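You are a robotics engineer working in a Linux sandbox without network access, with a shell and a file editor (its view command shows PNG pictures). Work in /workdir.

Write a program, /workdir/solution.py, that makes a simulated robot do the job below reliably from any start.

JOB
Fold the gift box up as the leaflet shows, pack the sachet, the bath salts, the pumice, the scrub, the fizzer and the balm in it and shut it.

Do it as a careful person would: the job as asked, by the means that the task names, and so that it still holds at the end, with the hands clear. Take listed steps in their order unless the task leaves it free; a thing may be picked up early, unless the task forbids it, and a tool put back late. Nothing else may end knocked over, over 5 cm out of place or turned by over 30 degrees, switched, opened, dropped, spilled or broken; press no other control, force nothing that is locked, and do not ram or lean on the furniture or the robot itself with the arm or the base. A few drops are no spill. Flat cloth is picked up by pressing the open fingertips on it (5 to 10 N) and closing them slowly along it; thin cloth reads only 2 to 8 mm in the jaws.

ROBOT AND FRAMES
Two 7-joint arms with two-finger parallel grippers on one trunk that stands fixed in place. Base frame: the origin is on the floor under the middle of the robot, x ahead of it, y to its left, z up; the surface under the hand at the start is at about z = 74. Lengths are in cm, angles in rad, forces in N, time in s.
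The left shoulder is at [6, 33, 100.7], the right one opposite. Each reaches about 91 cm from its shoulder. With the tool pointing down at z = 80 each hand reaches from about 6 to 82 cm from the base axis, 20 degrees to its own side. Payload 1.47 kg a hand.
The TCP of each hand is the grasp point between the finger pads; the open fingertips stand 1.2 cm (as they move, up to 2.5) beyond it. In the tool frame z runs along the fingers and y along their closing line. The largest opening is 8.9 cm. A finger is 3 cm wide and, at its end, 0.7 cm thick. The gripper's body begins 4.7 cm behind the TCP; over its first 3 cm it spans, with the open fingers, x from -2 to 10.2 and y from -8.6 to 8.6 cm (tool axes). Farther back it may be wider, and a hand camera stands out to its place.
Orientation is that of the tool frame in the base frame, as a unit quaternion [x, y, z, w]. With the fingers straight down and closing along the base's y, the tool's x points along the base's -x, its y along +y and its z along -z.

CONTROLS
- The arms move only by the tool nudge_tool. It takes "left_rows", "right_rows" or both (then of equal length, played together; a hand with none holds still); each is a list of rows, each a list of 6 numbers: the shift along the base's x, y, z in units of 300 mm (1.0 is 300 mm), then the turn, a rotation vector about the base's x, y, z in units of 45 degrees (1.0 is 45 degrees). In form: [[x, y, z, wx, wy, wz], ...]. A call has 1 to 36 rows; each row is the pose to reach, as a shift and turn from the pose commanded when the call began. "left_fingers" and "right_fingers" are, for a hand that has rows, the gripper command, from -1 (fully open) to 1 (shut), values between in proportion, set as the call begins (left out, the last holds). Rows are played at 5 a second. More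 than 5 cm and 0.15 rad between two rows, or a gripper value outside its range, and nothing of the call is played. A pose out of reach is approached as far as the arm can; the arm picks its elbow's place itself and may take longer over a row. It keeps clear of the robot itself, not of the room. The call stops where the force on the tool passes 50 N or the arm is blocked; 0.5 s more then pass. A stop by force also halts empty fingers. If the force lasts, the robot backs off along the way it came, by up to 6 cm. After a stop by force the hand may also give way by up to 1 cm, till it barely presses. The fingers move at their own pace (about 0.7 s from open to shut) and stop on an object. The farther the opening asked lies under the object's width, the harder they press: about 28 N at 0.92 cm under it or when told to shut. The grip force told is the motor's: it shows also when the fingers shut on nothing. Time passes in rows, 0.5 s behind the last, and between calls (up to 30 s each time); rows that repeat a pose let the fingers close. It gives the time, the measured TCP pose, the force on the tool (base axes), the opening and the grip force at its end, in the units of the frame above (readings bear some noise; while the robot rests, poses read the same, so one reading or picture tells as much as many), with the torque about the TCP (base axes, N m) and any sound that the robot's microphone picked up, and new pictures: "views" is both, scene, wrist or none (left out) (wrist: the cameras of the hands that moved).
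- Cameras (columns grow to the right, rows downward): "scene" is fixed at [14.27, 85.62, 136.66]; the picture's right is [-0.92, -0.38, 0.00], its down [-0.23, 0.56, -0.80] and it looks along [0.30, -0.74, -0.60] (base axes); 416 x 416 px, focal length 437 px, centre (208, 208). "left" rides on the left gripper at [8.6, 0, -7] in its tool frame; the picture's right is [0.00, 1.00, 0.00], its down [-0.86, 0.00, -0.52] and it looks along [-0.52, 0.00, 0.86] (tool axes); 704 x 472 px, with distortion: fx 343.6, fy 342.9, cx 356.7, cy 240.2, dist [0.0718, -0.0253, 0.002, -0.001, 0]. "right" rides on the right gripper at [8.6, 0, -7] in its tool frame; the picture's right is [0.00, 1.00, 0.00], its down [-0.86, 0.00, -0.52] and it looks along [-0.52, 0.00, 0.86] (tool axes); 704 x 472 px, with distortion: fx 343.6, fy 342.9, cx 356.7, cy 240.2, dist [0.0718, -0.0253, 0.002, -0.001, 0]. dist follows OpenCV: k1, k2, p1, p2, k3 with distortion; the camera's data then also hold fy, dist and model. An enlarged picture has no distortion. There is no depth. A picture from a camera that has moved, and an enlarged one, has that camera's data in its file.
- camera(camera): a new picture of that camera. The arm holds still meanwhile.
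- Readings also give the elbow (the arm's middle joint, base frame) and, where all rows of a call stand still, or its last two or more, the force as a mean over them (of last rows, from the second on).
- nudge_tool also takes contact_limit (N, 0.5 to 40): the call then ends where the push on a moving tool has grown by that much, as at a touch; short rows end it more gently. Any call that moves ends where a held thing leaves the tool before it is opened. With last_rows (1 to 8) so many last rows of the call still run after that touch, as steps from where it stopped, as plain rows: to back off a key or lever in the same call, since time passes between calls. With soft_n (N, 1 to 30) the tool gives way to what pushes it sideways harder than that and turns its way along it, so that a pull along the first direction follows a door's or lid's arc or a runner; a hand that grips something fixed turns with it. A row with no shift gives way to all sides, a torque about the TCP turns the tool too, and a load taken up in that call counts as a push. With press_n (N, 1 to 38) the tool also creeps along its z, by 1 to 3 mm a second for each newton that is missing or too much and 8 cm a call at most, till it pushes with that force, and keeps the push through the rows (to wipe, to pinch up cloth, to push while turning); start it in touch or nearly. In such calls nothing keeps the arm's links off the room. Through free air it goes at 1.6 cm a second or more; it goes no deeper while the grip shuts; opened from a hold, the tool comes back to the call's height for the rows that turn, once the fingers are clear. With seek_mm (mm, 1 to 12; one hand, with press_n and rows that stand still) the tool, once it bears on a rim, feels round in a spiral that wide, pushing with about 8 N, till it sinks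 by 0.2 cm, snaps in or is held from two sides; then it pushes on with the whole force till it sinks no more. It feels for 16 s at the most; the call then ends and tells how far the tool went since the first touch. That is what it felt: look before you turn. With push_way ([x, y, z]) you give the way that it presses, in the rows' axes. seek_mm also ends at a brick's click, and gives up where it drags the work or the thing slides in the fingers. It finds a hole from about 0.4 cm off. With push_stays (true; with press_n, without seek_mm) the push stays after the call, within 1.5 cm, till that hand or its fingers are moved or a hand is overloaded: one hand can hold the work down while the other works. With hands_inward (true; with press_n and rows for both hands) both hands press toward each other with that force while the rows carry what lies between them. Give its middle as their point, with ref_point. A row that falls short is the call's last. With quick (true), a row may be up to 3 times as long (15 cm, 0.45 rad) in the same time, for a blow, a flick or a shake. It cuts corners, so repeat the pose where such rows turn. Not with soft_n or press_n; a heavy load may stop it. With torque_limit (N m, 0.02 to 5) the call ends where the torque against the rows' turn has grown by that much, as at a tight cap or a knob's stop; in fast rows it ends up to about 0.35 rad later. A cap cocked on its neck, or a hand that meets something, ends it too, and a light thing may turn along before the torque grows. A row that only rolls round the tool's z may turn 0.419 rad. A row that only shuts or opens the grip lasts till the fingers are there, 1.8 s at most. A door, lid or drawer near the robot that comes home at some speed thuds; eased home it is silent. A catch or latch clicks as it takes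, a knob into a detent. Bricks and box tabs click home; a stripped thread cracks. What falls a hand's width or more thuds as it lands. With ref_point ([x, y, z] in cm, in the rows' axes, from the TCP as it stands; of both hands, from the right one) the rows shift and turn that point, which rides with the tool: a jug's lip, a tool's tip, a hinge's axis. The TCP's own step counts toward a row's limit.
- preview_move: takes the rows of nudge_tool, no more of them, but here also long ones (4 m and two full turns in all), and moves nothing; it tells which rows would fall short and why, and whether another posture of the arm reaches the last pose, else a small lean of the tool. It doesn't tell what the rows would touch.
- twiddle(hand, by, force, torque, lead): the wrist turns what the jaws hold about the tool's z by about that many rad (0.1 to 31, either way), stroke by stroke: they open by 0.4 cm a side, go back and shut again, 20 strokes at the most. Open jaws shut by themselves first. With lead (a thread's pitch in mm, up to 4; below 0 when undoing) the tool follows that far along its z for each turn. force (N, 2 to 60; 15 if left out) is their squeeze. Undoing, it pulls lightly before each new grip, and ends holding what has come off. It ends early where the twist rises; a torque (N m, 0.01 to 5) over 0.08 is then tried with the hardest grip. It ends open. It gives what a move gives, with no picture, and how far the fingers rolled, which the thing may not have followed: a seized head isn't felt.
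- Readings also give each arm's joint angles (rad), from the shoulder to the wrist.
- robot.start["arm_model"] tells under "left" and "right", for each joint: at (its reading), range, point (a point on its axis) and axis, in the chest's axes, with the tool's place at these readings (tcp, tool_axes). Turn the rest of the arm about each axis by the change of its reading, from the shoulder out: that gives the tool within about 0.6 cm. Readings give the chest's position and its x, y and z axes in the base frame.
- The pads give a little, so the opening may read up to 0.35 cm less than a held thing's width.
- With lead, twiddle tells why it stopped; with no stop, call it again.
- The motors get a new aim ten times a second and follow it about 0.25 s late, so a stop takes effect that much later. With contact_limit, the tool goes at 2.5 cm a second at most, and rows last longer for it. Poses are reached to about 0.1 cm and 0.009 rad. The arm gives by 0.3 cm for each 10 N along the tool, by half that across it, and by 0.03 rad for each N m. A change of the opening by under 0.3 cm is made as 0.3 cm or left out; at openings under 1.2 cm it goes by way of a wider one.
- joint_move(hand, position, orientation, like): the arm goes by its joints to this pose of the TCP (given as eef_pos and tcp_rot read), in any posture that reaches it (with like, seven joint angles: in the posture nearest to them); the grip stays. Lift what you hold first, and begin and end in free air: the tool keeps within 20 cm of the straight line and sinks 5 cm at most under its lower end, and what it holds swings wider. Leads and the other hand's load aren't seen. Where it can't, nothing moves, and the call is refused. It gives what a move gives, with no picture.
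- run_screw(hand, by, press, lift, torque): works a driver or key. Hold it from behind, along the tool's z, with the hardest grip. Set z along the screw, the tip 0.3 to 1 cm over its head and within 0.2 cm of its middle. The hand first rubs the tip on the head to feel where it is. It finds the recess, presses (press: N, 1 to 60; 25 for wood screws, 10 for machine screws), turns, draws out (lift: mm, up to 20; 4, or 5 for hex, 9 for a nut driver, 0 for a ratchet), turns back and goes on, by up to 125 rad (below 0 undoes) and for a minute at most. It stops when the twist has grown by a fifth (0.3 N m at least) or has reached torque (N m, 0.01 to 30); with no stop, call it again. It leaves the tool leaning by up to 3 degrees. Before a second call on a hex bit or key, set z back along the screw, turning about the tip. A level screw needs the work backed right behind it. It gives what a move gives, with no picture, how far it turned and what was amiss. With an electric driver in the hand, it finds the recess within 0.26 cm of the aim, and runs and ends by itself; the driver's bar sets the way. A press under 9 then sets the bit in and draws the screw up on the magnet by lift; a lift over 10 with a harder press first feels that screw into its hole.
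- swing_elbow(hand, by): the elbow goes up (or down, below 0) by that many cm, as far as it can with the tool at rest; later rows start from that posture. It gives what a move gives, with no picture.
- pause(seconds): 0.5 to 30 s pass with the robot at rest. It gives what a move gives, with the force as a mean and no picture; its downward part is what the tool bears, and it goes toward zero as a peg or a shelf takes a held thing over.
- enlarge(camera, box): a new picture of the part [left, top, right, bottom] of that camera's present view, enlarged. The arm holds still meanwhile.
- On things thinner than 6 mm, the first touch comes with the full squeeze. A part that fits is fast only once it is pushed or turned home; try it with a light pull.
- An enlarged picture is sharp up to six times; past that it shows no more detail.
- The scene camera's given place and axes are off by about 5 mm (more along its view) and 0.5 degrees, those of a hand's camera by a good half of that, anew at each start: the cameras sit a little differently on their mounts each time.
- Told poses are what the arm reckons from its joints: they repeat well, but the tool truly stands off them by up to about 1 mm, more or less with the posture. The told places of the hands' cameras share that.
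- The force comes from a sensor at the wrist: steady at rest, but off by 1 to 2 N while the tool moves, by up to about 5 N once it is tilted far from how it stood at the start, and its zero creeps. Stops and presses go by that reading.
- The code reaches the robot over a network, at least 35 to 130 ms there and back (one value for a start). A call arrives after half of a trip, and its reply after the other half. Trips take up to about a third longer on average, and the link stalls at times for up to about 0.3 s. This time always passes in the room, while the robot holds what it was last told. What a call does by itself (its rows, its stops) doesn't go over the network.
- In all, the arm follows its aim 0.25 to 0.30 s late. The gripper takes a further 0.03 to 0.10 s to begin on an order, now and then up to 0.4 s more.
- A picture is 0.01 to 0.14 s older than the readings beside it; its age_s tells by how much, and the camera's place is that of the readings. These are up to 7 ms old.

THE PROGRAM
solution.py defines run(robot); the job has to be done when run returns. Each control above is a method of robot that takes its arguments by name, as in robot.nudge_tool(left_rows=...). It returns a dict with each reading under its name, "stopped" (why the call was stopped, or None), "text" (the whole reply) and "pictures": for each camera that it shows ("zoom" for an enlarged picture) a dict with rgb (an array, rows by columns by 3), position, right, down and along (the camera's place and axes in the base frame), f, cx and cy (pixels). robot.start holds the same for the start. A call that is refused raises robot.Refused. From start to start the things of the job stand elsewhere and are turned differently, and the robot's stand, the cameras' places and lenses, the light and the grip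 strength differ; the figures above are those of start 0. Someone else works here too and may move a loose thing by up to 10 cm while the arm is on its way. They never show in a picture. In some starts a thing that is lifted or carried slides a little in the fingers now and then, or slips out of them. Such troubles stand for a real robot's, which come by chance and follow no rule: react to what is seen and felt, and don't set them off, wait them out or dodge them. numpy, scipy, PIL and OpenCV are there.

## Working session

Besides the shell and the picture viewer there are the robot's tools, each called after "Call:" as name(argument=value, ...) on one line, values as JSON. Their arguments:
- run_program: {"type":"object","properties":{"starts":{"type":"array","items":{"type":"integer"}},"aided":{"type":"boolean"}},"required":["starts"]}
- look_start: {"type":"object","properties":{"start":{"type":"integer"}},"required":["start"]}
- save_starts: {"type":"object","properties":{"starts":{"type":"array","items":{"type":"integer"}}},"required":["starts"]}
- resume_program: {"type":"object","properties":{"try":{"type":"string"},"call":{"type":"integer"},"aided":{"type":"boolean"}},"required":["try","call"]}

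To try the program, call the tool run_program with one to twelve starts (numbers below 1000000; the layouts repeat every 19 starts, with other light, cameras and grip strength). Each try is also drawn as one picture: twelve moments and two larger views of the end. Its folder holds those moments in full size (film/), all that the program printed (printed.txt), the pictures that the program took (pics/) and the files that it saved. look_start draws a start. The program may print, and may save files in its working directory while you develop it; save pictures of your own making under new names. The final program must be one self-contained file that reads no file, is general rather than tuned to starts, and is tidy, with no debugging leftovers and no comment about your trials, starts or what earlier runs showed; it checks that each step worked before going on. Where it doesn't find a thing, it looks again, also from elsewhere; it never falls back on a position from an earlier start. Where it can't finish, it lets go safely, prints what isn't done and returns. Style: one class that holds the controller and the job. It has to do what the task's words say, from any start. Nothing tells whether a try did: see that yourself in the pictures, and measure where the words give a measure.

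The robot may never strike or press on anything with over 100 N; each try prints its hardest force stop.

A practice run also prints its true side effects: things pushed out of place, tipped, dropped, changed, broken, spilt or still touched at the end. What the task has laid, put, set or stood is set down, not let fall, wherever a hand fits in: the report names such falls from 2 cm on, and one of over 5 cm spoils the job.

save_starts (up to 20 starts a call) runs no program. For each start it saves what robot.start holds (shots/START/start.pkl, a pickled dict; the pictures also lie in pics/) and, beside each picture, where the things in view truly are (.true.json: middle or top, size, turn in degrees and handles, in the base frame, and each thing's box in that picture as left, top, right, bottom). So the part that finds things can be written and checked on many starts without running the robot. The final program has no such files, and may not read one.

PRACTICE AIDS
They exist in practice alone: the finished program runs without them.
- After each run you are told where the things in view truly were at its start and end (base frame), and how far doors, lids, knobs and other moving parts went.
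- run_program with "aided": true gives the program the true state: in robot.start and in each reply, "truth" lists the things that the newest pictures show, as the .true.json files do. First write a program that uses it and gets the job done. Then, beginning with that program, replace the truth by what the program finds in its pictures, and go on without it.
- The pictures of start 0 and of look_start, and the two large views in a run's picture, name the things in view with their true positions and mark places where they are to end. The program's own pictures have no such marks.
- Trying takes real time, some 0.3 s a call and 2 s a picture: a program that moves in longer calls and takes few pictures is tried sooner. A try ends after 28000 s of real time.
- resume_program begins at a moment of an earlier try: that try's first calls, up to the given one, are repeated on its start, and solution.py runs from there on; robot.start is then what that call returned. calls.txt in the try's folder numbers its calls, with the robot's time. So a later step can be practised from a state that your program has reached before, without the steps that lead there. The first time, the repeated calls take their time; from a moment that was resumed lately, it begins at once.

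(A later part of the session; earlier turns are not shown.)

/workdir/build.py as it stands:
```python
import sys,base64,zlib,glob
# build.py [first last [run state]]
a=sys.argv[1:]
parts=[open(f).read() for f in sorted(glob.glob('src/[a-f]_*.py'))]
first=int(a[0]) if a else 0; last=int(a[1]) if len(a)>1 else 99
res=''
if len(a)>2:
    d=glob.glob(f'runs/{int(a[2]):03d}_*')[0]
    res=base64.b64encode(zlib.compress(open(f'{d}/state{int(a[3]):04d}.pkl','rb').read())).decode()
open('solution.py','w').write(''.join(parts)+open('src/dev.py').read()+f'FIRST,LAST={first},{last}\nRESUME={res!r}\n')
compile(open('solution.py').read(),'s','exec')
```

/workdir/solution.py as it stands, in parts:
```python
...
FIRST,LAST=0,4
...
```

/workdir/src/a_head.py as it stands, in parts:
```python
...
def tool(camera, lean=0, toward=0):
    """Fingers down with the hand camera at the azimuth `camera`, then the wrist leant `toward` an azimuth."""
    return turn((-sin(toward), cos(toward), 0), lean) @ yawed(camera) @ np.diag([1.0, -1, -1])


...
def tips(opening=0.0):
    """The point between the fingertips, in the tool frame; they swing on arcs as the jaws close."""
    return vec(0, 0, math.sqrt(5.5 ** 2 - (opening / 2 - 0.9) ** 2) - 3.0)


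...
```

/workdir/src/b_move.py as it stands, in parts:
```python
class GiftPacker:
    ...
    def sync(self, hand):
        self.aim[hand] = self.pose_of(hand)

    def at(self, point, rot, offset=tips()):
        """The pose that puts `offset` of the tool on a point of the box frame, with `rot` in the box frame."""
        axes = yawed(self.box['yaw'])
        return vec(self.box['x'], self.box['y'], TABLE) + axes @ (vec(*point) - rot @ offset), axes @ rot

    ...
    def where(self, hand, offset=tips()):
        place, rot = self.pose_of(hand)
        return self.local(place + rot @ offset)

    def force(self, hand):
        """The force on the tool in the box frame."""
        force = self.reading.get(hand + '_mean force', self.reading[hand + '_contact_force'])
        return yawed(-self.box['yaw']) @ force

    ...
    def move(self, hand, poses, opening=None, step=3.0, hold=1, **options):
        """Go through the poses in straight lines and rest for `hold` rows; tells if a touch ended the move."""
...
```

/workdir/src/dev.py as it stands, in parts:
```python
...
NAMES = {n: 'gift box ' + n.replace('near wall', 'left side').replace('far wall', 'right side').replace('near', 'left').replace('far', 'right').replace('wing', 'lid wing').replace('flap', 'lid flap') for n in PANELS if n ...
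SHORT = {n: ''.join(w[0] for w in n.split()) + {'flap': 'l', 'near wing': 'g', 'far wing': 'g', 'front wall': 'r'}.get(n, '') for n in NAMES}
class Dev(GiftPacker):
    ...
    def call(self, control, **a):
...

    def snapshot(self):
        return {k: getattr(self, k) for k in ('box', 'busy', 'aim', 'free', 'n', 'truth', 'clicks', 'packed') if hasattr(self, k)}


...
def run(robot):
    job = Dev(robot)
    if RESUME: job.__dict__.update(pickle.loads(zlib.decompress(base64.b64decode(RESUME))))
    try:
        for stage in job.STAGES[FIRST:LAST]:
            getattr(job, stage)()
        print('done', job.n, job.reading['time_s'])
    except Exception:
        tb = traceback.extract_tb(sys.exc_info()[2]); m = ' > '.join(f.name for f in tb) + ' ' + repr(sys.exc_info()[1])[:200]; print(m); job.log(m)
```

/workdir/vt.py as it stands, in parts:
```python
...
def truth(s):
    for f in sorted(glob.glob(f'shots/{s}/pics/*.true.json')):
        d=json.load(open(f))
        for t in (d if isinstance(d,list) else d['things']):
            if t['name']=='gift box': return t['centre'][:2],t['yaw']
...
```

```bash
cd /workdir && cat ops.py; cat runs/035*/solution.py | sed -n '/^def run/,$p'
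```

```text
SH={'left':A(6,33),'right':A(6,-33)}
TIP=2.42
def sind(a): return math.sin(math.radians(a))
def cosd(a): return math.cos(math.radians(a))
class Job(Bot):
    def locate(s,cam='left',tag=''):
        s.cam(cam); T=s.truth
        g=T['gift box']; c=A(*g['centre']); c[2]=74; yaw=g['yaw']
        s.c=c; s.Rb=Rz(yaw); print(tag,round(s.last['time_s']),end=' '); s.angles()
    def B(s,*p): return s.c+s.Rb@A(*p)
    def local(s,p): return s.Rb.T@(p-s.c)
    def ori(s,cam,lean=0,az=0):
        "tool orientation in the box frame: top leaning by lean toward azimuth az, camera toward azimuth cam"
        return s.Rb@rv(math.radians(lean)*A(-sind(az),cosd(az),0))@Rz(cam)@np.diag([1.,-1,-1])
    def at(s,p,R,off=(0,0,TIP)): return (s.B(*p)-R@A(*off),R)
    def pt(s,h,off=(0,0,TIP)): return s.local(s.pos(h)+s.rot(h)@A(*off))
    def Fb(s,h): return s.Rb.T@A(*s.last.get(h+'_mean force',s.F(h)))
    def say(s,h,tag,off=(0,0,TIP)): print('  ',tag,h[0],s.pt(h,off),s.Fb(h).round(1),s.last[h+'_opening'])
    def wait(s,t): s.take(s.r.pause(seconds=t))
    def up(s,h,z=14,f=None):
        s.sync(h); p,R=s.cmd[h]
        s.go(h,(A(p[0],p[1],max(p[2],74+z)),R),f=f,step=4)
    def travel(s,h,pose,z=14,f=None,hold=1):
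        p,R=s.cmd[h]; z=max(74+z,pose[0][2]); W=[]
        if p[2]<z-0.5: W.append((A(p[0],p[1],z),R))
        q=A(*pose[0][:2],z)
        def j7(p,R):
            d=R@A(0,1,0); r=p[:2]-SH[h]
            return (math.degrees(math.atan2(d[1],d[0])-math.atan2(r[1],r[0]))+90+180)%360-180
        a0,a1=j7(p,R),j7(*pose)
        if abs(a1-a0)>120:
            m=(A(p[0],p[1],max(z,p[2]))+q)/2; r=m[:2]-SH[h]
            W.append((m,Rz(math.degrees(math.atan2(r[1],r[0]))+(a0+a1)/2)@np.diag([1.,-1,-1])))
        W+=[(q,pose[1]),pose]
        s.go(h,W,f=f,step=4,hold=hold)
    def hold(s,h,x,y,force=35,lean=40,az=-90):
        R=s.ori(az+180,lean,az)
        low=0.3+1.6*sind(lean)
        s.travel(h,s.at((x,y,low+0.3),R),f=0)
        s.go(h,s.cmd[h],hold=8,press_n=force,push_way=[0,0,-1],push_stays=True); s.sync(h); s.say(h,'hold')
    def unhold(s,h):
        s.sync(h); p,R=s.cmd[h]
        s.take(s.r.nudge_tool(**{h+'_rows':[[0,0,z/30,0,0,0] for z in (1,2.5,4,6,8,8)]})); s.sync(h)
    def wall(s,k,y=-3):
        h='left'; az=90-90*k
        R=s.ori(90,3,az); P=(0,4.44*k,1.2)
        s.travel(h,s.at((15.2*k,y,5),R,P),f=8.89); s.locate(tag='before')
        R=s.ori(90,3,az)
        s.go(h,[s.at((15*k,y,0.8),R,P),s.at((15*k,y,0.1),R,P)],step=1.5,hold=1)
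        dn=dict(press_n=6,push_way=[0,0,-1])
        s.go(h,s.cmd[h],hold=4,**dn)
        x=13.7
        for i in range(4):
            s.go(h,s.at((x*k,y,0.1),R,P),step=0.25,hold=2,**dn); s.say(h,'edge',P)
            if s.Fb(h)[0]*k>7: break
            x-=0.3
        z0=s.pt(h,P)[2]
        s.cmd[h]=s.at((x*k,y,z0-0.18),R,P)
        s.go(h,[s.at((k*(x-0.4-4.8*(1-cosd(a))),y,z0+4.8*sind(a)*(1-0.06*a/60)),R,P) for a in (4,8,12,16,20,25,30,35,40,45,50,55,60)],hold=10); s.say(h,'lift',P)
        s.go(h,[s.at((k*13.5,y,4.2),R,P),s.at((k*15.5,y,5),R,P),s.at((k*17,y,7),R,P)],hold=1); s.locate(tag='lifted')
        R=s.ori(90); P=(0,-0.6*k,TIP)
        s.go(h,s.at((k*15.3,y,6),R,P),f=0,hold=1)
        W=[s.at((k*15.3,y,0.6),R,P)]+[s.at((k*(9.65+4.82*cosd(a)+0.4),y,4.82*sind(a)-1.7),R,P) for a in (30,37,43,50,60,70,80,90)]
        def arc(a,r=3.8): return s.at((k*(9.65+r*cosd(a)+0.15*sind(a)),y,0.15+r*sind(a)-0.15*cosd(a)),R,P)
        s.go(h,W+[arc(100,3.5)]+[arc(a) for a in range(110,131,5)],hold=1); s.say(h,'130',P)
        s.go(h,[arc(a) for a in (134,138,142,146,150,154,158,160)],hold=2); s.say(h,'top',P)
        s.wait(8); s.say(h,'top',P); s.locate(tag='held')
        s.go(h,[arc(a) for a in range(140,89,-10)]+[s.at((k*12,y,4),R,P),s.at((k*12,y,9),R,P)],hold=1); s.locate(tag='folded')
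    def ear(s,k,e,h='left',top=160):
        "k: side, e: +1 back, -1 front"
        R=s.ori(90); hy=7.8*e; r=4.3
        def arc(a,gap=0):
            d=A(-k*sind(a),e*cosd(a),0); n=A(k*cosd(a),e*sind(a),0)
            ax=s.Rb.T@R
            t=max(1.6*abs(n@ax[:,0])+0.6*abs(n@ax[:,1]),0.85*abs(n@ax[:,0])+1.3*abs(n@ax[:,1]))
            p=A(9.65*k,hy,0)+d*r+n*(t+0.15+gap)
            return s.at((p[0]+k*0.6,p[1],2.6),R)
        s.travel(h,arc(0,1.2),z=10,f=0)
        s.go(h,[arc(a) for a in range(0,top+1,10)],hold=2); s.say(h,'ear')
        s.wait(8); s.locate(h,'held')
        s.go(h,[arc(a) for a in range(top-10,69,-20)]); s.up(h,10); s.locate(h,'ear')
    def hold2(s,h,x,y,R,force=25):
        M=s.Rb.T@R
        low=0.3+1.6*abs(M[2,0])+0.6*abs(M[2,1])
        s.travel(h,s.at((x,y,low+0.3),R),f=0)
        s.go(h,s.cmd[h],hold=4,press_n=9,push_way=[0,0,-1]); s.say(h,'hold')
        s.go(h,s.cmd[h],hold=6,press_n=force,push_way=[0,0,-1],push_stays=True); s.sync(h); s.say(h,'hold')
    def catch(s,h,az,c,L,t,cam,over,top):
        u=A(cosd(az),sind(az),0); v=A(-sind(az),cosd(az),0)
        def p(d,z): return u*d+v*t+A(0,0,z)
        R=s.ori(cam,3,az); P=(0,4.44*np.sign((s.Rb@u)@R[:,1]),1.2); e=c+L
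        s.travel(h,s.at(p(e+0.7,5),R,P),f=8.89); s.locate(h,'before')
        R=s.ori(cam,3,az)
        dn=dict(press_n=5,push_way=[0,0,-1])
        for attempt in range(4):
            e=c+L
            s.go(h,[s.at(p(e+0.55,0.8),R,P),s.at(p(e+0.55,0.1),R,P)],step=1.5,hold=1)
            s.go(h,s.cmd[h],hold=4,**dn)
            x=e-0.8
            for i in range(4):
                s.go(h,s.at(p(x,0.1),R,P),step=0.25,hold=2,**dn); s.say(h,'edge',P)
                if s.Fb(h)@u>7: break
                x-=0.3
            z0=s.pt(h,P)[2]; e=s.pt(h,P)@u
            s.cmd[h]=s.at(p(x,z0-0.15),R,P)
            def arc(z): return s.at(p(e-L+(L-over)/L*math.sqrt(L*L-z*z),z0+z*(1-0.8*z/L/L)),R,P)
            s.go(h,[arc(z) for z in (0,0,0.1,0.25,0.5,0.8,1.1,1.4)],hold=2); s.say(h,'up',P)
            if s.Fb(h)@u>2: break
            s.go(h,s.at(p(e+1,2),R,P),hold=1); s.sync(h)
        a0=math.degrees(math.asin(1.4/L)); n=int(L*math.radians(top-a0)/0.45)
        W=[arc(L*sind(a)) for a in np.linspace(a0,top,n+1)[1:]]
        s.go(h,W,hold=12); s.say(h,'lift',P)
        d=e-L*(1-cosd(top)); z=L*sind(top)
        s.go(h,[s.at(p(d+1.5,z+0.5),R,P),s.at(p(e+1,z+1),R,P),s.at(p(e+2,z+2),R,P)],hold=1); s.locate(h,'lifted')
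    def front(s):
        h='right'; R=s.ori(0); op=4.2; tz=tipz(op)
        sg=np.sign((s.Rb@A(0,1,0))@R[:,1])
        P=(0,sg*(op/2+0.6),tz); Q=(0,sg*op/2,tz)
        a1,a2,a3=[s.truth['gift box '+n]['now'] for n in ('front wall','wall top','inner wall')]
        E=sum(l*A(cosd(a),sind(a)) for l,a in ((4.8,a1),(0.7,a1+a2),(4.7,a1+a2+a3)))
        L=np.linalg.norm(E)-0.25; a0=math.degrees(math.atan2(E[1],E[0])); print(L,a0)
        def edge(a): return s.at((0,-8.15-L*cosd(a)-0.7+0.4,L*sind(a)-1.6),R,P)
        s.go(h,[s.at((0,-19.5,8),R,P)],f=op,hold=1)
        s.go(h,[s.at((0,-19.3,0.4),R,P)]+[edge(a) for a in np.linspace(max(a0,12),40,6)],hold=2); s.say(h,'40',P); s.locate(h)
        s.go(h,[edge(a) for a in np.linspace(45,70,6)],hold=2); s.say(h,'70',P); s.locate(h)
        s.go(h,[edge(a) for a in np.linspace(75,100,6)],hold=2); s.say(h,'100',P); s.locate(h)
        def over(a,r=3.9): return s.at((0,-7.9+r*sind(a)-0.2*cosd(a),5.0+r*cosd(a)+0.3*sind(a)),R,P)
        for W in ([over(a,3.6) for a in (30,)],[over(a) for a in (40,50,60)],[over(a) for a in (70,80,90)]):
            s.go(h,W,hold=2); s.say(h,'over',P); s.locate(h)
        for z in (4.3,3.3,2.3,1.3):
            s.go(h,s.at((0,-4.45,z),R,Q),step=0.4,hold=2); s.say(h,'down',Q); s.locate(h)
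        for op2 in (3.2,2.2,1.5,0):
            s.go(h,s.at((0,-8.4+max(op2,1.1)/2,1.3),R,(0,0,tipz(op2))),f=op2,hold=3); s.say(h,'pinch'); s.locate(h); print([l for l in s.last['text'].split('\n') if 'ound' in l or 'lick' in l])
    def hold3(s,h,x,y,R,op=6,force=25,z=14):
        M=s.Rb.T@R
        low=0.3+1.6*abs(M[2,0])+(0.6+op/2)*abs(M[2,1])
        s.travel(h,s.at((x,y,low+0.3),R,(0,0,tipz(op))),f=op,z=z)
        s.go(h,s.cmd[h],hold=4,press_n=9,push_way=[0,0,-1])
        s.go(h,s.cmd[h],hold=6,press_n=force,push_way=[0,0,-1],push_stays=True); s.sync(h); s.say(h,'hold',(0,0,tipz(op)))
    def ear2(s,k,e,h,R,a0=-20,top=150):
        hy=7.8*e; r=4.3
        def arc(a,gap=0):
            d=A(-k*sind(a),e*cosd(a),0); n=A(k*cosd(a),e*sind(a),0)
            ax=s.Rb.T@R
            t=max(1.6*abs(n@ax[:,0])+0.6*abs(n@ax[:,1]),0.85*abs(n@ax[:,0])+1.3*abs(n@ax[:,1]))
            p=A(9.65*k,hy,0)+d*r+n*(t+0.15+gap)
            return s.at((p[0]+k*0.3,p[1],2.6),R)
        s.travel(h,arc(a0,1.2),z=10,f=0)
        s.go(h,[arc(a) for a in range(a0,top+1,10)],hold=2); s.say(h,'ear')
        s.wait(6)
        s.go(h,[arc(a) for a in range(top-10,59,-20)]); s.up(h,10); s.locate(h,'ear')
    def seat(s,k,h,R):
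        a=s.truth['gift box '+('left' if k<0 else 'right')+' side']['now']
        def p(a,d=0): return s.at((k*(9.65+4.65*cosd(a)-3.6*sind(a)),-7.8,0.15+4.65*sind(a)+3.6*cosd(a)+d),R)
        s.travel(h,p(a,0.5),z=10,f=0)
        s.go(h,[p(b) for b in np.linspace(a,94,5)],hold=3); s.say(h,'seat'); s.up(h,10); s.locate(h,'seat')
    def front(s):
        h='right'; R=s.ori(0); op=4.2; tz=tipz(op)
        sg=np.sign((s.Rb@A(0,1,0))@R[:,1])
        P=(0,sg*(op/2+0.6),tz); Q=(0,sg*op/2,tz)
        a1,a2,a3=[s.truth['gift box '+n]['now'] for n in ('front wall','wall top','inner wall')]
        E=sum(l*A(cosd(a),sind(a)) for l,a in ((4.8,a1),(0.7,a1+a2),(4.7,a1+a2+a3)))
        L=np.linalg.norm(E)-0.25; a0=math.degrees(math.atan2(E[1],E[0])); print(L,a0)
        def edge(a): return s.at((0,-8.15-L*cosd(a)-0.7+0.4,L*sind(a)-1.6),R,P)
        s.go(h,[s.at((0,-19.5,8),R,P)],f=op,hold=1)
        s.go(h,[s.at((0,-19.3,0.4),R,P)]+[edge(a) for a in np.linspace(max(a0,12),100,16)],hold=2); s.say(h,'100',P); s.locate(h)
        def over(a,r=3.7): return s.at((0,-7.9+r*sind(a)-0.2*cosd(a),5.0+r*cosd(a)+0.3*sind(a)),R,P)
        for W in ([over(a,3.6) for a in (30,40,50,60)],[over(a) for a in (70,80,90)]):
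            s.go(h,W,hold=2); s.say(h,'over',P); s.locate(h)
        for z in (4.3,3.3,2.3,1.3):
            s.go(h,s.at((0,-4.6,z),R,Q),step=0.4,hold=2); s.say(h,'down',Q); s.locate(h)
            if s.Fb(h)[2]>18: return
        for op2 in (3.2,2.2,1.5,0):
            s.go(h,s.at((0,-8.4+max(op2,1.1)/2,1.3),R,(0,0,tipz(op2))),f=op2,hold=3); s.say(h,'pinch'); s.locate(h); print([l for l in s.last['text'].split('\n') if 'ound' in l or 'lick' in l])
        s.go(h,s.cmd[h],f=3,hold=3); s.up(h,12); s.locate(h)
    def chain(s,*parts):
        "rotation and shift of the last panel; parts: (hinge point, outward direction, angle)"
        R=np.eye(3); t=np.zeros(3)
        for p,u,a in parts:
            p=A(*p,0.15); Q=rv(np.cross(A(*u,0),A(0,0,1))*math.radians(a))
            t=t+R@(p-Q@p); R=R@Q
        return R,t
    def lidparts(s,b,l): return [((0,8.15),(0,1),b),((0,12.95),(0,1),l)]
    def ang(s,n): return s.truth['gift box '+n]['now']
    def pinchfront(s):
        R=s.ori(0)
        s.travel('right',s.at((0,-7.8,2.0),R),f=3)
        s.go('right',s.cmd['right'],f=0,hold=4); s.say('right','pinch')
    def back(s):
        h='left'; R=s.ori(0); f0=s.ang('lid flap')
        sg=np.sign((s.Rb@A(0,-1,0))@R[:,1]); P=(0,sg*0.6,TIP)
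        def edge(b):
            Q,t=s.chain(*s.lidparts(b,0.8*b),((0,28.3),(0,1),f0+0.15*b))
            return Q@A(0,32.3,0)+t
        s.go(h,[s.at((0,34,6),R,P)],f=0,hold=1)
        W=[s.at((0,33.5,0.5),R,P)]+[s.at(edge(b)+A(0,0.3,-1.8),R,P) for b in np.arange(1,31,2.0)]
        s.go(h,W,hold=1); s.say(h,'30',P); s.locate(h)
        def crease(b):
            Q,t=s.chain(*s.lidparts(b,0.8*b))
            return Q@A(0,27.5,0)+t
        s.go(h,[s.at(crease(b)+A(0,0.7,0),R,P) for b in (35,40,45,50)],hold=1); s.say(h,'50',P); s.locate(h)
        s.go(h,[s.at((0,11.8,12),s.ori(0,25,90)),s.at((0,11,4.2),s.ori(0,45,90))],hold=1); s.say(h,'low'); s.locate(h)
        s.go(h,s.at((0,8.6,4.2),s.ori(0,45,90)),step=0.5,hold=1); s.say(h,'up'); s.wait(6); s.locate(h)
        s.go(h,[s.at((0,16,4.2),s.ori(0,45,90)),s.at((0,26,10),s.ori(0,45,90)),s.at((0,26,28),s.ori(0,15,90))],hold=1); s.locate(h,'back')
    def wing(s,k,top=135,tilt=20):
        h='left'; b,l=s.ang('back wall'),s.ang('lid')
        def pose(a,back=0):
            Q,t=s.chain(*s.lidparts(b,l),((9.18*k,20),(k,0),a))
            z=-(Q@A(k*sind(tilt),cosd(tilt),0)); x=Q@A(1,0,0)
            R=s.Rb@tool(z,x)
            return s.at(Q@A(k*11.9,24.2,0.15)+t-z*back,R)
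        s.travel(h,pose(0,7),z=28,f=5)
        s.go(h,pose(0),hold=1); s.go(h,pose(0),f=0,hold=4); s.say(h,'grip')
        for a0,a1 in ((0,100),(100,top)):
            s.go(h,[pose(a) for a in np.linspace(a0,a1,1+round((a1-a0)/6))[1:]],hold=2); s.say(h,a1); print(s.last['left_moment'],s.last['left_joint angles']); s.locate(h)
        s.wait(8); s.locate(h)
        s.go(h,[pose(a) for a in np.linspace(top,85,8)[1:]],hold=1)
        s.go(h,pose(85),f=2.5,hold=2); s.go(h,pose(85,9),hold=1); s.locate(h,'wing')
    def back(s):
        h='left'; R=s.ori(0); f0=s.ang('lid flap')
        sg=np.sign((s.Rb@A(0,1,0))@R[:,1]); P=(0,sg*4.44,1.2)
        def edge(l):
            Q,t=s.chain(*s.lidparts(min(0.3*l,12),l),((0,28.3),(0,1),f0+min(0.3*l,10)))
            return Q@A(0,32.3,0)+t
        W=[s.at((0,33.5,4),R,P),s.at((0,33.5,0.3),R,P)]+[s.at(edge(l)+A(0,0,-min(1.8,edge(l)[2]-0.3)),R,P) for l in np.arange(1,47,2.0)]
        s.go(h,W,hold=1); s.say(h,'raised',P); s.locate(h)
        p=edge(50)+A(0,0,-2.0)
        s.go(h,s.at(p,R),f=0,step=1,hold=3); s.say(h,'grip'); s.locate(h)
        def pose(b,l):
            Q,t=s.chain(*s.lidparts(b,l))
            return s.at(Q@A(0,28.3,0.15)+t+A(0,0,2.0),R)
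        s.go(h,[pose(b,50) for b in range(15,66,5)],hold=2); s.say(h,'pull'); s.wait(5); s.locate(h)
        s.go(h,[pose(b,l) for b,l in ((55,45),(45,40),(32,30))],hold=1)
        s.go(h,s.cmd[h],f=4,hold=2); s.up(h,28); s.locate(h,'pulled')
    def upright(s,b0):
        h='left'; R=s.ori(0,55,90); sg=np.sign((s.Rb@A(0,-1,0))@R[:,1]); P=(0,sg*0.6,TIP)
        def pose(b,lean,r=3.9): return s.at((0,8.15+r*cosd(b)+0.15*sind(b),0.15+r*sind(b)-0.15*cosd(b)),s.ori(0,lean,90),P)
        p=pose(b0,55)
        s.go(h,[s.at((0,30,27),s.ori(0,20,90)),s.at((0,32,12),R),(p[0]+s.Rb@A(0,14,2),R),(p[0]+s.Rb@A(0,3,0),R),p],f=0,step=4,hold=1); s.say(h,'behind',P)
        s.go(h,[pose(b,55-(b-b0)/(95-b0)*15) for b in np.linspace(b0,95,10)],hold=1); s.say(h,'up',P); s.locate(h)
        return pose
    def flap(s,top=100):
        h='left'; b,l=s.ang('back wall'),s.ang('lid')
        def pose(b,l,a,back=0):
            Q,t=s.chain(*s.lidparts(b,l),((0,28.3),(0,1),a))
            z=-Q[:,1]
            return s.at(Q@A(0,30,0.15)+t-z*back,s.Rb@tool(z,(1,0,0)))
        s.travel(h,pose(b,l,0,5),z=30,f=5)
        s.go(h,pose(b,l,0),hold=1); s.go(h,pose(b,l,0),f=0,hold=4); s.say(h,'grip')
        s.go(h,[pose(b-10*t,l+(-12-l)*t,top*t) for t in np.linspace(0,1,14)[1:]],hold=2); s.say(h,'flap'); s.wait(4); s.locate(h)
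        W=[pose(b-10*(1-t),-12+22*t,top-40*t) for t in np.linspace(0,1,6)[1:]]
        s.go(h,W,hold=1); s.go(h,W[-1],f=3,hold=2); s.go(h,pose(b,10,top-40,7),hold=1); s.locate(h,'flap')
    def crease(s,k,tilt=30):
        h='left'; b,l=s.ang('back wall'),s.ang('lid')
        Q,t=s.chain(*s.lidparts(b,l)); U,V,N=k*Q[:,0],Q[:,1],Q[:,2]
        def pose(psi,w,back=0,slack=0):
            c=sind(psi)*U+cosd(psi)*N; l=cosd(psi)*U-sind(psi)*N
            z=-(cosd(tilt)*V+sind(tilt)*l); x=cosd(tilt)*l-sind(tilt)*V
            p=Q@A(7.0*k,25.4,0)+t+1.6*x+c*(w/2)-z*back
            return s.at(p,s.Rb@tool(z,k*x),(0,0,tipz(w+slack)))
        s.travel(h,pose(45,4.8,7,2.5),z=28,f=7.3)
        s.go(h,pose(45,4.8,0,2.5),step=1.5,hold=1); s.say(h,'in')
        for psi,w in ((42,4.0),(33,3.2),(22,2.4),(10,1.2)):
            s.go(h,pose(psi,w),f=w,hold=2); s.say(h,(psi,w)); s.locate(h)
        s.wait(8); s.locate(h)
        s.go(h,pose(25,3.5),f=3.5,hold=1);s.go(h,pose(45,4.8,0,2.5),f=7.3,hold=2); s.go(h,pose(45,4.8,8,2.5),hold=1); s.locate(h,'creased')
    def crease(s,k,tilt=30,last=((10,1.2),(5,0.6))):
        h='left'; b,l=s.ang('back wall'),s.ang('lid')
        Q,t=s.chain(*s.lidparts(b,l)); U,V,N=k*Q[:,0],Q[:,1],Q[:,2]
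        def pose(psi,w,back=0,slack=0):
            c=sind(psi)*U+cosd(psi)*N; l=cosd(psi)*U-sind(psi)*N
            z=-(cosd(tilt)*V+sind(tilt)*l); x=cosd(tilt)*l-sind(tilt)*V
            p=Q@A(7.0*k,25.4,0)+t+1.6*x+c*(w/2)-z*back
            return s.at(p,s.Rb@tool(z,k*x),(0,0,tipz(w+slack)))
        s.travel(h,pose(45,4.8,7,2.5),z=28,f=7.3)
        s.go(h,pose(45,4.8,0,2.5),step=1.5,hold=1); s.say(h,'in')
        for psi,w in ((42,4.0),(33,3.2),(22,2.4))+last:
            s.go(h,pose(psi,w),f=w if w>0.7 else 0,hold=2)
            if w<2: s.say(h,(psi,w)); s.locate(h)
        s.wait(8); s.locate(h)
        s.go(h,pose(25,3.5),f=3.5,hold=1);s.go(h,pose(45,4.8,0,2.5),f=7.3,hold=2); s.go(h,pose(45,4.8,8,2.5),hold=1); s.locate(h,'creased')
    def flap(s,top=135):
        h='left'; b,l=s.ang('back wall'),s.ang('lid')
        def pose(b,l,a,back=0):
            Q,t=s.chain(*s.lidparts(b,l),((0,28.3),(0,1),a))
            z=-Q[:,1]
            return s.at(Q@A(0,30.6,0.15)+t-z*back,s.Rb@tool(z,(1,0,0)))
        s.travel(h,pose(b,l,0,5),z=30,f=5)
        s.go(h,pose(b,l,0),hold=1); s.go(h,pose(b,l,0),f=0,hold=4); s.say(h,'grip')
        s.go(h,[pose(b-15*t,l+(-20-l)*t,top*t) for t in np.linspace(0,1,18)[1:]],hold=2); s.say(h,'flap'); s.wait(6); s.locate(h); s.locate('scene')
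        W=[pose(b-15*(1-t),-20+40*t,top-55*t) for t in np.linspace(0,1,8)[1:]]
        s.go(h,W,hold=1); s.go(h,W[-1],f=3,hold=2); s.go(h,pose(b,20,top-55,7),hold=1); s.locate(h,'flap')
    def creaseflap(s,tilt=70):
        h='left'; b,l=s.ang('back wall'),s.ang('lid')
        def pose(psi,w,back=0,slack=0):
            Q,t=s.chain(*s.lidparts(b,l)); U,V,N=Q[:,1],A(-1,0,0),Q[:,2]
            c=sind(psi)*U+cosd(psi)*N; o=cosd(psi)*U-sind(psi)*N
            z=-(cosd(tilt)*V+sind(tilt)*o)
            p=Q@A(0,26.0,0)+t+c*(w/2)-z*back
            return s.at(p,s.Rb@tool(z,(1,0,0)),(0,0,tipz(w+slack)))
        s.travel(h,pose(45,4.8,7,2.5),z=28,f=7.3)
        s.go(h,pose(45,4.8,0,2.5),step=1.5,hold=1); s.say(h,'in')
        for psi,w in ((42,4.0),(33,3.2),(22,2.4),(14,1.6),(8,0.6)):
            s.go(h,pose(psi,w),f=w if w>0.7 else 0,hold=2)
            s.say(h,(psi,w)); s.locate(h)
        s.wait(8); s.locate(h)
        s.go(h,pose(25,3.5),f=3.5,hold=1);s.go(h,pose(45,4.8,0,2.5),f=7.3,hold=2); s.go(h,pose(45,4.8,8,2.5),hold=1); s.locate(h,'creased')
    def creaseflap(s,tilt=90):
        h='left'; b,l=s.ang('back wall'),s.ang('lid')
        def pose(psi,w,back=0,slack=0,b=b,l=l):
            Q,t=s.chain(*s.lidparts(b,l)); U,V,N=Q[:,1],A(-1,0,0),Q[:,2]
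            c=sind(psi)*U+cosd(psi)*N; o=cosd(psi)*U-sind(psi)*N
            z=-(cosd(tilt)*V+sind(tilt)*o)
            p=Q@A(0,26.0,0)+t+c*(w/2)-z*back
            return s.at(p,s.Rb@tool(z,(1,0,0)),(0,0,tipz(w+slack)))
        s.travel(h,pose(35,4.8,7,2.5),z=22,f=7.3)
        s.go(h,pose(35,4.8,0,2.5),step=1.5,hold=1); s.say(h,'in')
        for psi,w in ((35,4.0),(30,3.2),(22,2.4),(14,1.6),(8,0.6)):
            s.go(h,pose(psi,w),f=w if w>0.7 else 0,hold=2)
            s.say(h,(psi,w)); s.locate(h)
        s.go(h,[pose(5,0.6,0,0,bb,30) for bb in range(20,76,5)],hold=1); s.say(h,'pulled')
        s.wait(10); s.locate(h)
        k=dict(b=42,l=25)
        s.go(h,[pose(5,0.6,0,0,bb,30) for bb in (65,55,45)],hold=1)
        s.go(h,pose(20,3.5,**k),f=3.5,hold=1);s.go(h,pose(35,4.8,0,2.5,**k),f=7.3,hold=2); s.go(h,pose(35,4.8,8,2.5,**k),hold=1); s.locate(h,'creased')
    def shut(s):
        h='right'; R=s.ori(0,55,-90); sg=np.sign((s.Rb@A(0,1,0))@R[:,1])
        s.go(h,s.cmd[h],f=3,hold=2); s.up(h,12)
        s.travel(h,s.at((0,-11,5),R),z=12,f=0); s.go(h,s.at((0,-8.4,4.0),R,(0,sg*0.6,TIP)),hold=1)
        h='left'; w=4.4; R=s.ori(0,50,90); sg=np.sign((s.Rb@A(0,-1,0))@R[:,1]); P=(0,-sg*w/2,tipz(w))
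        s.go(h,[s.at((0,30,24),s.ori(0,20,90)),s.at((0,33,8),R),s.at((0,24,2.9),R,P),s.at((0,18,2.9),R,P)],f=w,step=4,hold=1)
        for y in (14,12,11,10,9,8.3):
            s.go(h,s.at((0,y,2.9),R,P),step=0.7,hold=1); s.say(h,y,P); s.locate(h); s.locate('scene')
            if s.Fb(h)[1]>18: break
    def tuck(s):
        h='right'; w=3.4
        def pose(th,sh,lift=0,psi=42):
            Q,t=s.chain(*s.lidparts(90,th-90)); U,N=Q[:,1],Q[:,2]
            z=cosd(psi)*N-sind(psi)*U; R=s.Rb@tool(z,(1,0,0)); sg=np.sign((s.Rb@N)@R[:,1])
            return s.at(Q@A(0,28.3+sh,-lift)+t,R,(0,-sg*w/2,tipz(w)))
        s.go(h,[s.at((0,-16,7),s.ori(0,55,-90)),s.at((0,-16,16),s.ori(0,55,-90)),pose(143,0,2.5)],f=w,hold=1)
        for a in ((145,-0.5),(158,-0.5),(158,-2.8),(164,-2.8),(168,-2.8)):
            s.go(h,pose(*a),step=0.6,hold=1); s.say(h,a); s.locate(h)
        s.go(h,[pose(168,-2.8,0,p) for p in (30,20,10,0)],hold=1); s.locate(h)
        s.go(h,[pose(t,-2.8,0,0) for t in (171,174,177,179,180)],hold=2); s.say(h,'down'); s.locate(h)
        s.go(h,s.cmd[h],hold=6,press_n=12,push_way=[0,0,-1]); s.say(h,'press'); s.locate(h)
        s.unhold(h); s.locate(h); s.sync('left'); p,R=s.cmd['left']; s.go('left',(p+s.Rb@A(0,6,8),R),hold=1); s.locate('left'); s.wait(10); s.locate('left'); s.locate('scene')
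    def flap(s,top=105):
        h='left'; b,l=s.ang('back wall'),s.ang('lid')
        def pose(b,l,a,back=0):
            Q,t=s.chain(*s.lidparts(b,l),((0,28.3),(0,1),a))
            z=-Q[:,1]
            return s.at(Q@A(0,30.6,0.15)+t-z*back,s.Rb@tool(z,(1,0,0)))
        s.travel(h,pose(b,l,0,5),z=30,f=5)
        s.go(h,pose(b,l,0),hold=1); s.go(h,pose(b,l,0),f=0,hold=4); s.say(h,'grip')
        s.go(h,[pose(b+(22-b)*t,l+(10-l)*t,top*t) for t in np.linspace(0,1,16)[1:]],hold=2); s.say(h,'flap'); s.wait(6); s.locate(h); s.locate('scene')
        W=[pose(22+(b-22)*t,10+(l-10)*t,top-50*t) for t in np.linspace(0,1,8)[1:]]
        s.go(h,W,hold=1); s.go(h,W[-1],f=3,hold=2); s.go(h,pose(b,l,top-50,5),hold=1); s.locate(h,'flap')
    def sweep(s):
        h='left'; R=s.ori(90,22,90); P=(-1.6,0,TIP)
        s.travel(h,s.at((0,27,6.3),R,P),z=26,f=0)
        s.go(h,s.at((0,15,6.3),R,P),step=2); s.locate('scene')
        s.go(h,s.at((0,9,6.3),R,P),step=0.7,hold=1); s.say(h,9,P); s.locate('scene')
        s.go(h,s.at((0,5.8,6.3),R,P),step=0.5,hold=1); s.say(h,6,P); s.locate(h); s.locate('scene')
        s.go(h,s.cmd[h],hold=4,press_n=9,push_way=[0,0,-1]); s.say(h,'p',P)
        s.go(h,s.cmd[h],hold=5,press_n=16,push_way=[0,0,-1],push_stays=True); s.sync(h); s.say(h,'p',P); s.locate(h); s.locate('scene')
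    def tuck(s):
        h='right'; w=3.4
        def pose(th,sh,lift=0,psi=42):
            Q,t=s.chain(*s.lidparts(90,th-90)); U,N=Q[:,1],Q[:,2]
            z=cosd(psi)*N-sind(psi)*U; R=s.Rb@tool(z,(1,0,0)); sg=np.sign((s.Rb@N)@R[:,1])
            return s.at(Q@A(0,28.3+sh,-lift)+t,R,(0,-sg*w/2,tipz(w)))
        s.go(h,[s.at((0,-16,7),s.ori(0,55,-90)),s.at((0,-16,14),s.ori(0,55,-90)),pose(152,0,2)],f=w,hold=1); s.locate(h)
        for a in ((160,-0.5),(160,-2.8),(164,-2.8),(168,-2.8)):
            s.go(h,pose(*a),step=0.6,hold=1); s.say(h,a); s.locate(h)
        s.go(h,[pose(168,-2.8,0,p) for p in (30,20,10)],hold=1); s.locate(h)
        s.go(h,[pose(t,-2.3,0,p) for t,p in ((171,10),(174,10),(177,5),(179,0),(180,0))],hold=2); s.say(h,'down'); s.locate(h)
        s.go(h,s.cmd[h],hold=6,press_n=12,push_way=[0,0,-1]); s.say(h,'press'); s.locate(h)
        s.unhold('left'); s.locate(h); s.unhold(h); s.locate(h); s.wait(10); s.locate('left'); s.locate('scene')
def run(robot):
    s=Job(robot); s.locate('right'); h='right'; R=s.ori(0)
    def snd(): print([l for l in s.last['text'].split('\n') if not l.startswith(('left','right','chest','time'))])
    s.go(h,s.at((0,-7.6,6.5),R),f=0,hold=2); s.go(h,s.at((0,-7.6,5.4),R),hold=2)
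    for F in (8,16,30):
        s.go(h,s.cmd[h],hold=6,press_n=F,push_way=[0,0,-1]); s.say(h,'press'); snd(); s.locate(h); s.sync(h)
    s.unhold(h); s.locate(h); s.unhold('left'); s.locate('left'); s.locate('scene')
```

```bash
cd /workdir && for r in 032 033 034 035; do d=$(ls -d runs/${r}_*); echo "## $d"; sed -n '/^def run/,$p' $d/solution.py | cut -c1-260; cut -c1-230 $d/printed.txt | tail -25; done
```

```text
## runs/032_start18
def run(robot):
    s=Job(robot); s.locate('left')
    s.unhold('right')
    s.travel('right',s.at((0,-22,14),s.ori(0)))
    s.hold3('left',0,3,s.ori(90,15,90))
    s.locate('left')
    s.ear2(-1,-1,'right',s.ori(-45,0),top=140)
    s.ear2(1,-1,'right',s.ori(-45,0),top=140)
    s.seat(1,'right',s.ori(-60)); s.seat(-1,'right',s.ori(-60))
    s.catch('right',-90,13.3,5.05,0,0,0.9,60)
 142   ANG fw:0 lbe:91 lfe:-22 rfe:-12 rs:77 [39.4, 22.4, 74.1] 3.0 0
   hold l [0.18 3.   0.5 ] [-5.6  1.3 24.3] 6.33
 154   ANG fw:0 lbe:91 lfe:-22 ls:80 rbe:91 rfe:-12 rs:77 [39.4, 22.4, 74.1] 3.0 0
   ear r [-5.89 -5.68  2.65] [0.1 0.2 0.4] 0.0
ear 170   ANG lbe:91 lfe:82 ls:84 rbe:91 rfe:-12 rs:77 [39.5, 22.3, 74.1] 3.0 0
   ear r [ 6.01 -5.56  2.64] [-0.3 -0.   0.2] 0.0
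ear 186   ANG lbe:91 lfe:82 ls:84 rbe:91 rfe:80 rs:82 [39.5, 22.3, 74.1] 3.0 0
   seat r [ 5.79 -7.78  4.67] [0.2 0.2 1.9] 0.0
seat 190   ANG lbe:91 lfe:82 ls:84 rbe:91 rfe:80 rs:87 [39.5, 22.3, 74.1] 3.0 0
   seat r [-5.83 -7.81  4.66] [-2.  -0.4  4.3] 0.0
seat 195   ANG lbe:91 lfe:82 ls:89 rbe:91 rfe:80 rs:87 [39.5, 22.3, 74.1] 3.0 0
before 198   ANG lbe:91 lfe:82 ls:89 rbe:91 rfe:80 rs:87 [39.5, 22.3, 74.1] 3.0 0
   edge r [  0.17 -18.15   0.05] [-1.6 -7.4  6.1] 8.93
   up r [  0.16 -17.97   1.15] [  0.1 -11.3   0.9] 8.93
   lift r [  0.25 -15.26   4.55] [-0.6 -7.7  8. ] 8.93
lifted 213   ANG iw:13 lbe:91 lfe:82 ls:89 rbe:91 rfe:80 rs:87 wt:11 [39.6, 22.5, 74.1] 3.0 0
## runs/033_start18
def run(robot):
    s=Job(robot); s.locate('left'); s.locate('right')
    s.front()
 221   ANG fw:90 iw:29 lbe:91 lfe:91 ls:85 rbe:91 rfe:92 rlw:0 rs:82 wt:28 [39.6, 22.5, 74.1] 3.0 0
   over r [ 0.09 -4.    5.7 ] [0.5 0.4 4.8] 4.2
 223   ANG fw:90 iw:37 lbe:91 lfe:92 ls:85 rbe:91 rfe:95 rlw:0 rs:82 wt:48 [39.6, 22.5, 74.1] 3.0 0
   down r [ 0.07 -4.32  4.93] [-1.1 -1.3  7.8] 4.2
 225   ANG fw:90 iw:38 lbe:91 lfe:93 ls:85 rbe:91 rfe:96 rlw:0 rs:84 wt:58 [39.6, 22.5, 74.1] 3.0 0
   down r [ 0.11 -4.36  3.73] [0.6 0.8 4.5] 4.23
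 226   ANG fw:90 iw:38 lbe:91 lfe:94 ls:87 rbe:91 rfe:94 rlw:0 rs:87 wt:77 [39.6, 22.5, 74.1] 3.0 0
   down r [ 0.1  -4.33  2.7 ] [0.6 1.2 4.6] 4.28
 228   ANG fw:90 iw:38 lbe:91 lfe:92 ls:89 rbe:91 rfe:92 rlw:0 rs:89 wt:92 [39.6, 22.5, 74.1] 3.0 0
   down r [ 0.13 -4.26  1.89] [1.4 2.2 5.5] 4.37
 230   ANG fw:90 iw:43 lbe:91 lfe:91 ls:90 rbe:91 rfe:91 rlw:0 rs:90 wt:97 [39.6, 22.5, 74.1] 3.0 0
   pinch r [ 0.09 -6.67  1.66] [ 0.3 -1.7  5.3] 3.19
 231   ANG fw:90 iw:48 lbe:91 lfe:90 ls:90 rbe:91 rfe:89 rlw:0 rs:90 wt:96 [39.6, 22.5, 74.1] 3.0 0
[]
   pinch r [ 0.07 -7.15  1.51] [2.  2.4 1.4] 2.35
 233   ANG fw:89 iw:60 lbe:91 lfe:89 ls:90 rbe:91 rfe:89 rlw:0 rs:90 wt:97 [39.6, 22.5, 74.1] 3.0 0
[]
   pinch r [ 0.05 -7.31  1.53] [ 3.   5.3 -0.5] 2.13
 235   ANG fw:88 iw:70 lbe:91 lfe:89 ls:90 rbe:91 rfe:89 rlw:0 rs:90 wt:90 [39.6, 22.5, 74.1] 3.0 0
[]
   pinch r [ 0.06 -7.39  1.5 ] [2.7 5.3 0.6] 1.99
 236   ANG fw:88 iw:77 lbe:91 lfe:89 ls:90 rbe:91 rfe:89 rlw:0 rs:90 wt:86 [39.6, 22.4, 74.1] 3.0 0
[]
SHORT right 0.54 0.02 [1.023, 0.494, -0.086, 1.698, 0.045, 0.948, 0.871]
 240   ANG fw:51 iw:40 lbe:91 lfe:87 ls:89 rbe:91 rfe:84 rlw:0 rs:86 wt:55 [39.6, 22.4, 74.1] 3.0 0
## runs/034_start18
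def run(robot):
    s=Job(robot); s.locate('right'); h='right'; R=s.ori(0)
    def snd(): print(s.last['right_gripper_force'],[l for l in s.last['text'].split('\n') if 'ound' in l or 'lick' in l or 'hear' in l])
    s.go(h,s.at((0,-6.8,0.6),R,(0,0,tipz(4.2))),hold=2); s.say(h,'down',(0,0,tipz(4.2)))
    for op2,y in ((3.0,-7),(0,-7.5),(0,-7.9),(0,-8.3),(0,-8.7)):
        s.go(h,s.at((0,y,0.6),R,(0,0,tipz(max(op2,1.5)))),f=op2,hold=5); s.say(h,'pinch'); snd(); s.locate(h)
        if s.last['right_opening']<1.3: break
    s.sync(h); s.go(h,s.cmd[h],f=3,hold=3); s.up(h,12); s.locate(h)
 230   ANG fw:90 iw:43 lbe:91 lfe:91 ls:90 rbe:91 rfe:91 rs:90 wt:97 [39.6, 22.5, 74.1] 3.0 0
   down r [-0.   -6.54  0.65] [0.8 4.7 5.8] 4.4
   pinch r [-0.03 -6.63  0.83] [0.7 4.4 7. ] 3.95
19.1 []
 233   ANG fw:88 iw:62 lbe:91 lfe:89 ls:90 rbe:91 rfe:89 rs:90 wt:96 [39.6, 22.5, 74.1] 3.0 0
   pinch r [-0.   -7.25  1.42] [-1.9  1.4 16.4] 2.21
27.6 []
 235   ANG fw:88 iw:67 lbe:91 lfe:89 ls:90 rbe:91 rfe:89 rs:90 wt:93 [39.6, 22.5, 74.1] 3.0 0
   pinch r [ 0.01 -7.35  1.41] [-0.6  4.1 15.3] 1.96
27.6 []
 237   ANG fw:88 iw:79 lbe:91 lfe:89 ls:90 rbe:91 rfe:89 rs:90 wt:85 [39.6, 22.5, 74.1] 3.0 0
   pinch r [-0.   -7.52  1.42] [ 1.2  8.  13.4] 1.68
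27.4 []
 239   ANG fw:88 iw:92 lbe:91 lfe:89 ls:90 rbe:91 rfe:89 rs:90 wt:77 [39.7, 22.5, 74.1] 3.0 0
   pinch r [-0.09 -7.86  1.37] [-0.1 10.1 13.1] 0.95
27.6 []
 241   ANG fw:89 iw:109 lbe:91 lfe:89 ls:90 rbe:91 rfe:89 rs:90 wt:70 [39.7, 22.5, 74.1] 3.0 0
SHORT right 1.64 0.02 [1.009, 0.49, -0.082, 1.731, 0.049, 0.934, 0.853]
 244   ANG bw:0 fw:89 iw:100 lbe:91 lfe:89 ls:90 l:0 rbe:91 rfe:89 rs:90 wt:78 [39.7, 22.4, 74.1] 3.0 0
## runs/035_start18
def run(robot):
    s=Job(robot); s.locate('right'); h='right'; R=s.ori(0)
    def snd(): print([l for l in s.last['text'].split('\n') if not l.startswith(('left','right','chest','time'))])
    s.go(h,s.at((0,-7.6,6.5),R),f=0,hold=2); s.go(h,s.at((0,-7.6,5.4),R),hold=2)
    for F in (8,16,30):
        s.go(h,s.cmd[h],hold=6,press_n=F,push_way=[0,0,-1]); s.say(h,'press'); snd(); s.locate(h); s.sync(h)
    s.unhold(h); s.locate(h); s.unhold('left'); s.locate('left'); s.locate('scene')
 244   ANG bw:0 fw:89 iw:100 lbe:91 ls:90 l:0 rbe:91 rlw:0 rs:90 wt:78 [39.7, 22.4, 74.1] 3.0 0
SOUND heard click, click
   press r [ 0.03 -7.5   5.17] [-1.9 -1.8  6.9] 0.0
['heard: click, click']
 249   ANG bw:0 fw:90 iw:97 lbe:91 ls:90 l:0 rbe:91 rlw:0 rs:90 wt:81 [39.7, 22.4, 74.1] 3.0 0
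   press r [ 0.03 -7.48  5.12] [-4.4 -4.8 14.6] 0.0
[]
 251   ANG bw:0 fw:90 iw:94 lbe:91 ls:90 l:0 rbe:91 rlw:0 rs:90 wt:85 [39.7, 22.4, 74.1] 3.0 0
   press r [ 0.11 -7.33  5.03] [-8.4 -9.7 27.9] 0.0
[]
 253   ANG bw:0 fw:90 iw:85 lbe:91 ls:90 l:0 rbe:91 rlw:0 rs:90 wt:93 [39.7, 22.4, 74.1] 3.0 0
 255   ANG bw:0 fw:89 iw:85 lbe:91 ls:90 l:0 rbe:91 rlw:0 rs:90 wt:93 [39.7, 22.4, 74.1] 3.0 0
 256   ANG bw:0 fw:89 iw:85 lbe:91 ls:90 l:0 rbe:91 rlw:0 rs:90 wt:93 [39.7, 22.4, 74.2] 3.0 0
 256   ANG bw:0 fw:89 iw:85 lbe:91 ls:90 l:0 rbe:91 rlw:0 rs:90 wt:93 [39.7, 22.4, 74.2] 3.0 0
```

```bash
cd /workdir && python3 - <<'E'
s=open('build.py').read()
s=s.replace("import sys,base64,zlib,glob","import sys,base64,zlib,glob,os")
s=s.replace("+f'FIRST,LAST","+(open(os.environ['X']).read() if 'X' in os.environ else 'exp=None\\n')+f'FIRST,LAST")
open('build.py','w').write(s)
s=open('src/dev.py').read()
s=s.replace("        for stage in job.STAGES","        if exp: exp(job)\n        for stage in job.STAGES")
s=s.replace("    def snapshot(self):","""    def say(self, tag, h='right'):
        print(tag, self.where(h), self.force(h).round(1), self.reading[h + '_opening'], self.reading[h + '_gripper_force'], self.reading.get('heard') or '', end=' | ')
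        self.call('camera', camera=h)
        print(' '.join(f"{SHORT[n]}{self.truth[NAMES[n]]['now']:.0f}" for n in getattr(self, 'watch', ()) if NAMES[n] in self.truth), np.round(self.truth['gift box']['centre'][:2], 2) if 'gift box' in self.truth else '')

    def snapshot(self):""")
open('src/dev.py','w').write(s)
E
cat > x.py <<'E'
def exp(s):
    s.sync('right'); s.sync('left'); s.box.update(x=43.86,y=20.14,yaw=-0.6); s.watch=('front wall','wall top','inner wall')
    h='right'; s.say('start')
    s.move(h,[s.at((0,-6.8,1.4),tool(0),tips(3.2))],3.2,hold=3); s.say('3.2')
    s.move(h,[s.at((0,-7.3,1.4),tool(0),tips(2.2))],0,hold=4); s.say('shut')
    for i in range(3):
        for lean in (8,-3):
            o=s.reading['right_opening']
            s.move(h,[s.at((0,-8.3+o/2,1.5),tool(0,lean,-90),tips(o))],hold=3); s.say(lean)
E
X=x.py python3 build.py 0 0 50 194; sed -n 205,216p runs/050*/calls.txt | cut -c1-150
```

```text
205 384.7 s camera
206 386.1 s nudge_tool
207 387.1 s nudge_tool
208 393.1 s nudge_tool
209 394.8 s nudge_tool
210 396.4 s nudge_tool
211 398.0 s nudge_tool
212 400.1 s nudge_tool
213 402.1 s nudge_tool
214 403.7 s nudge_tool
215 405.9 s nudge_tool
216 407.5 s nudge_tool
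```

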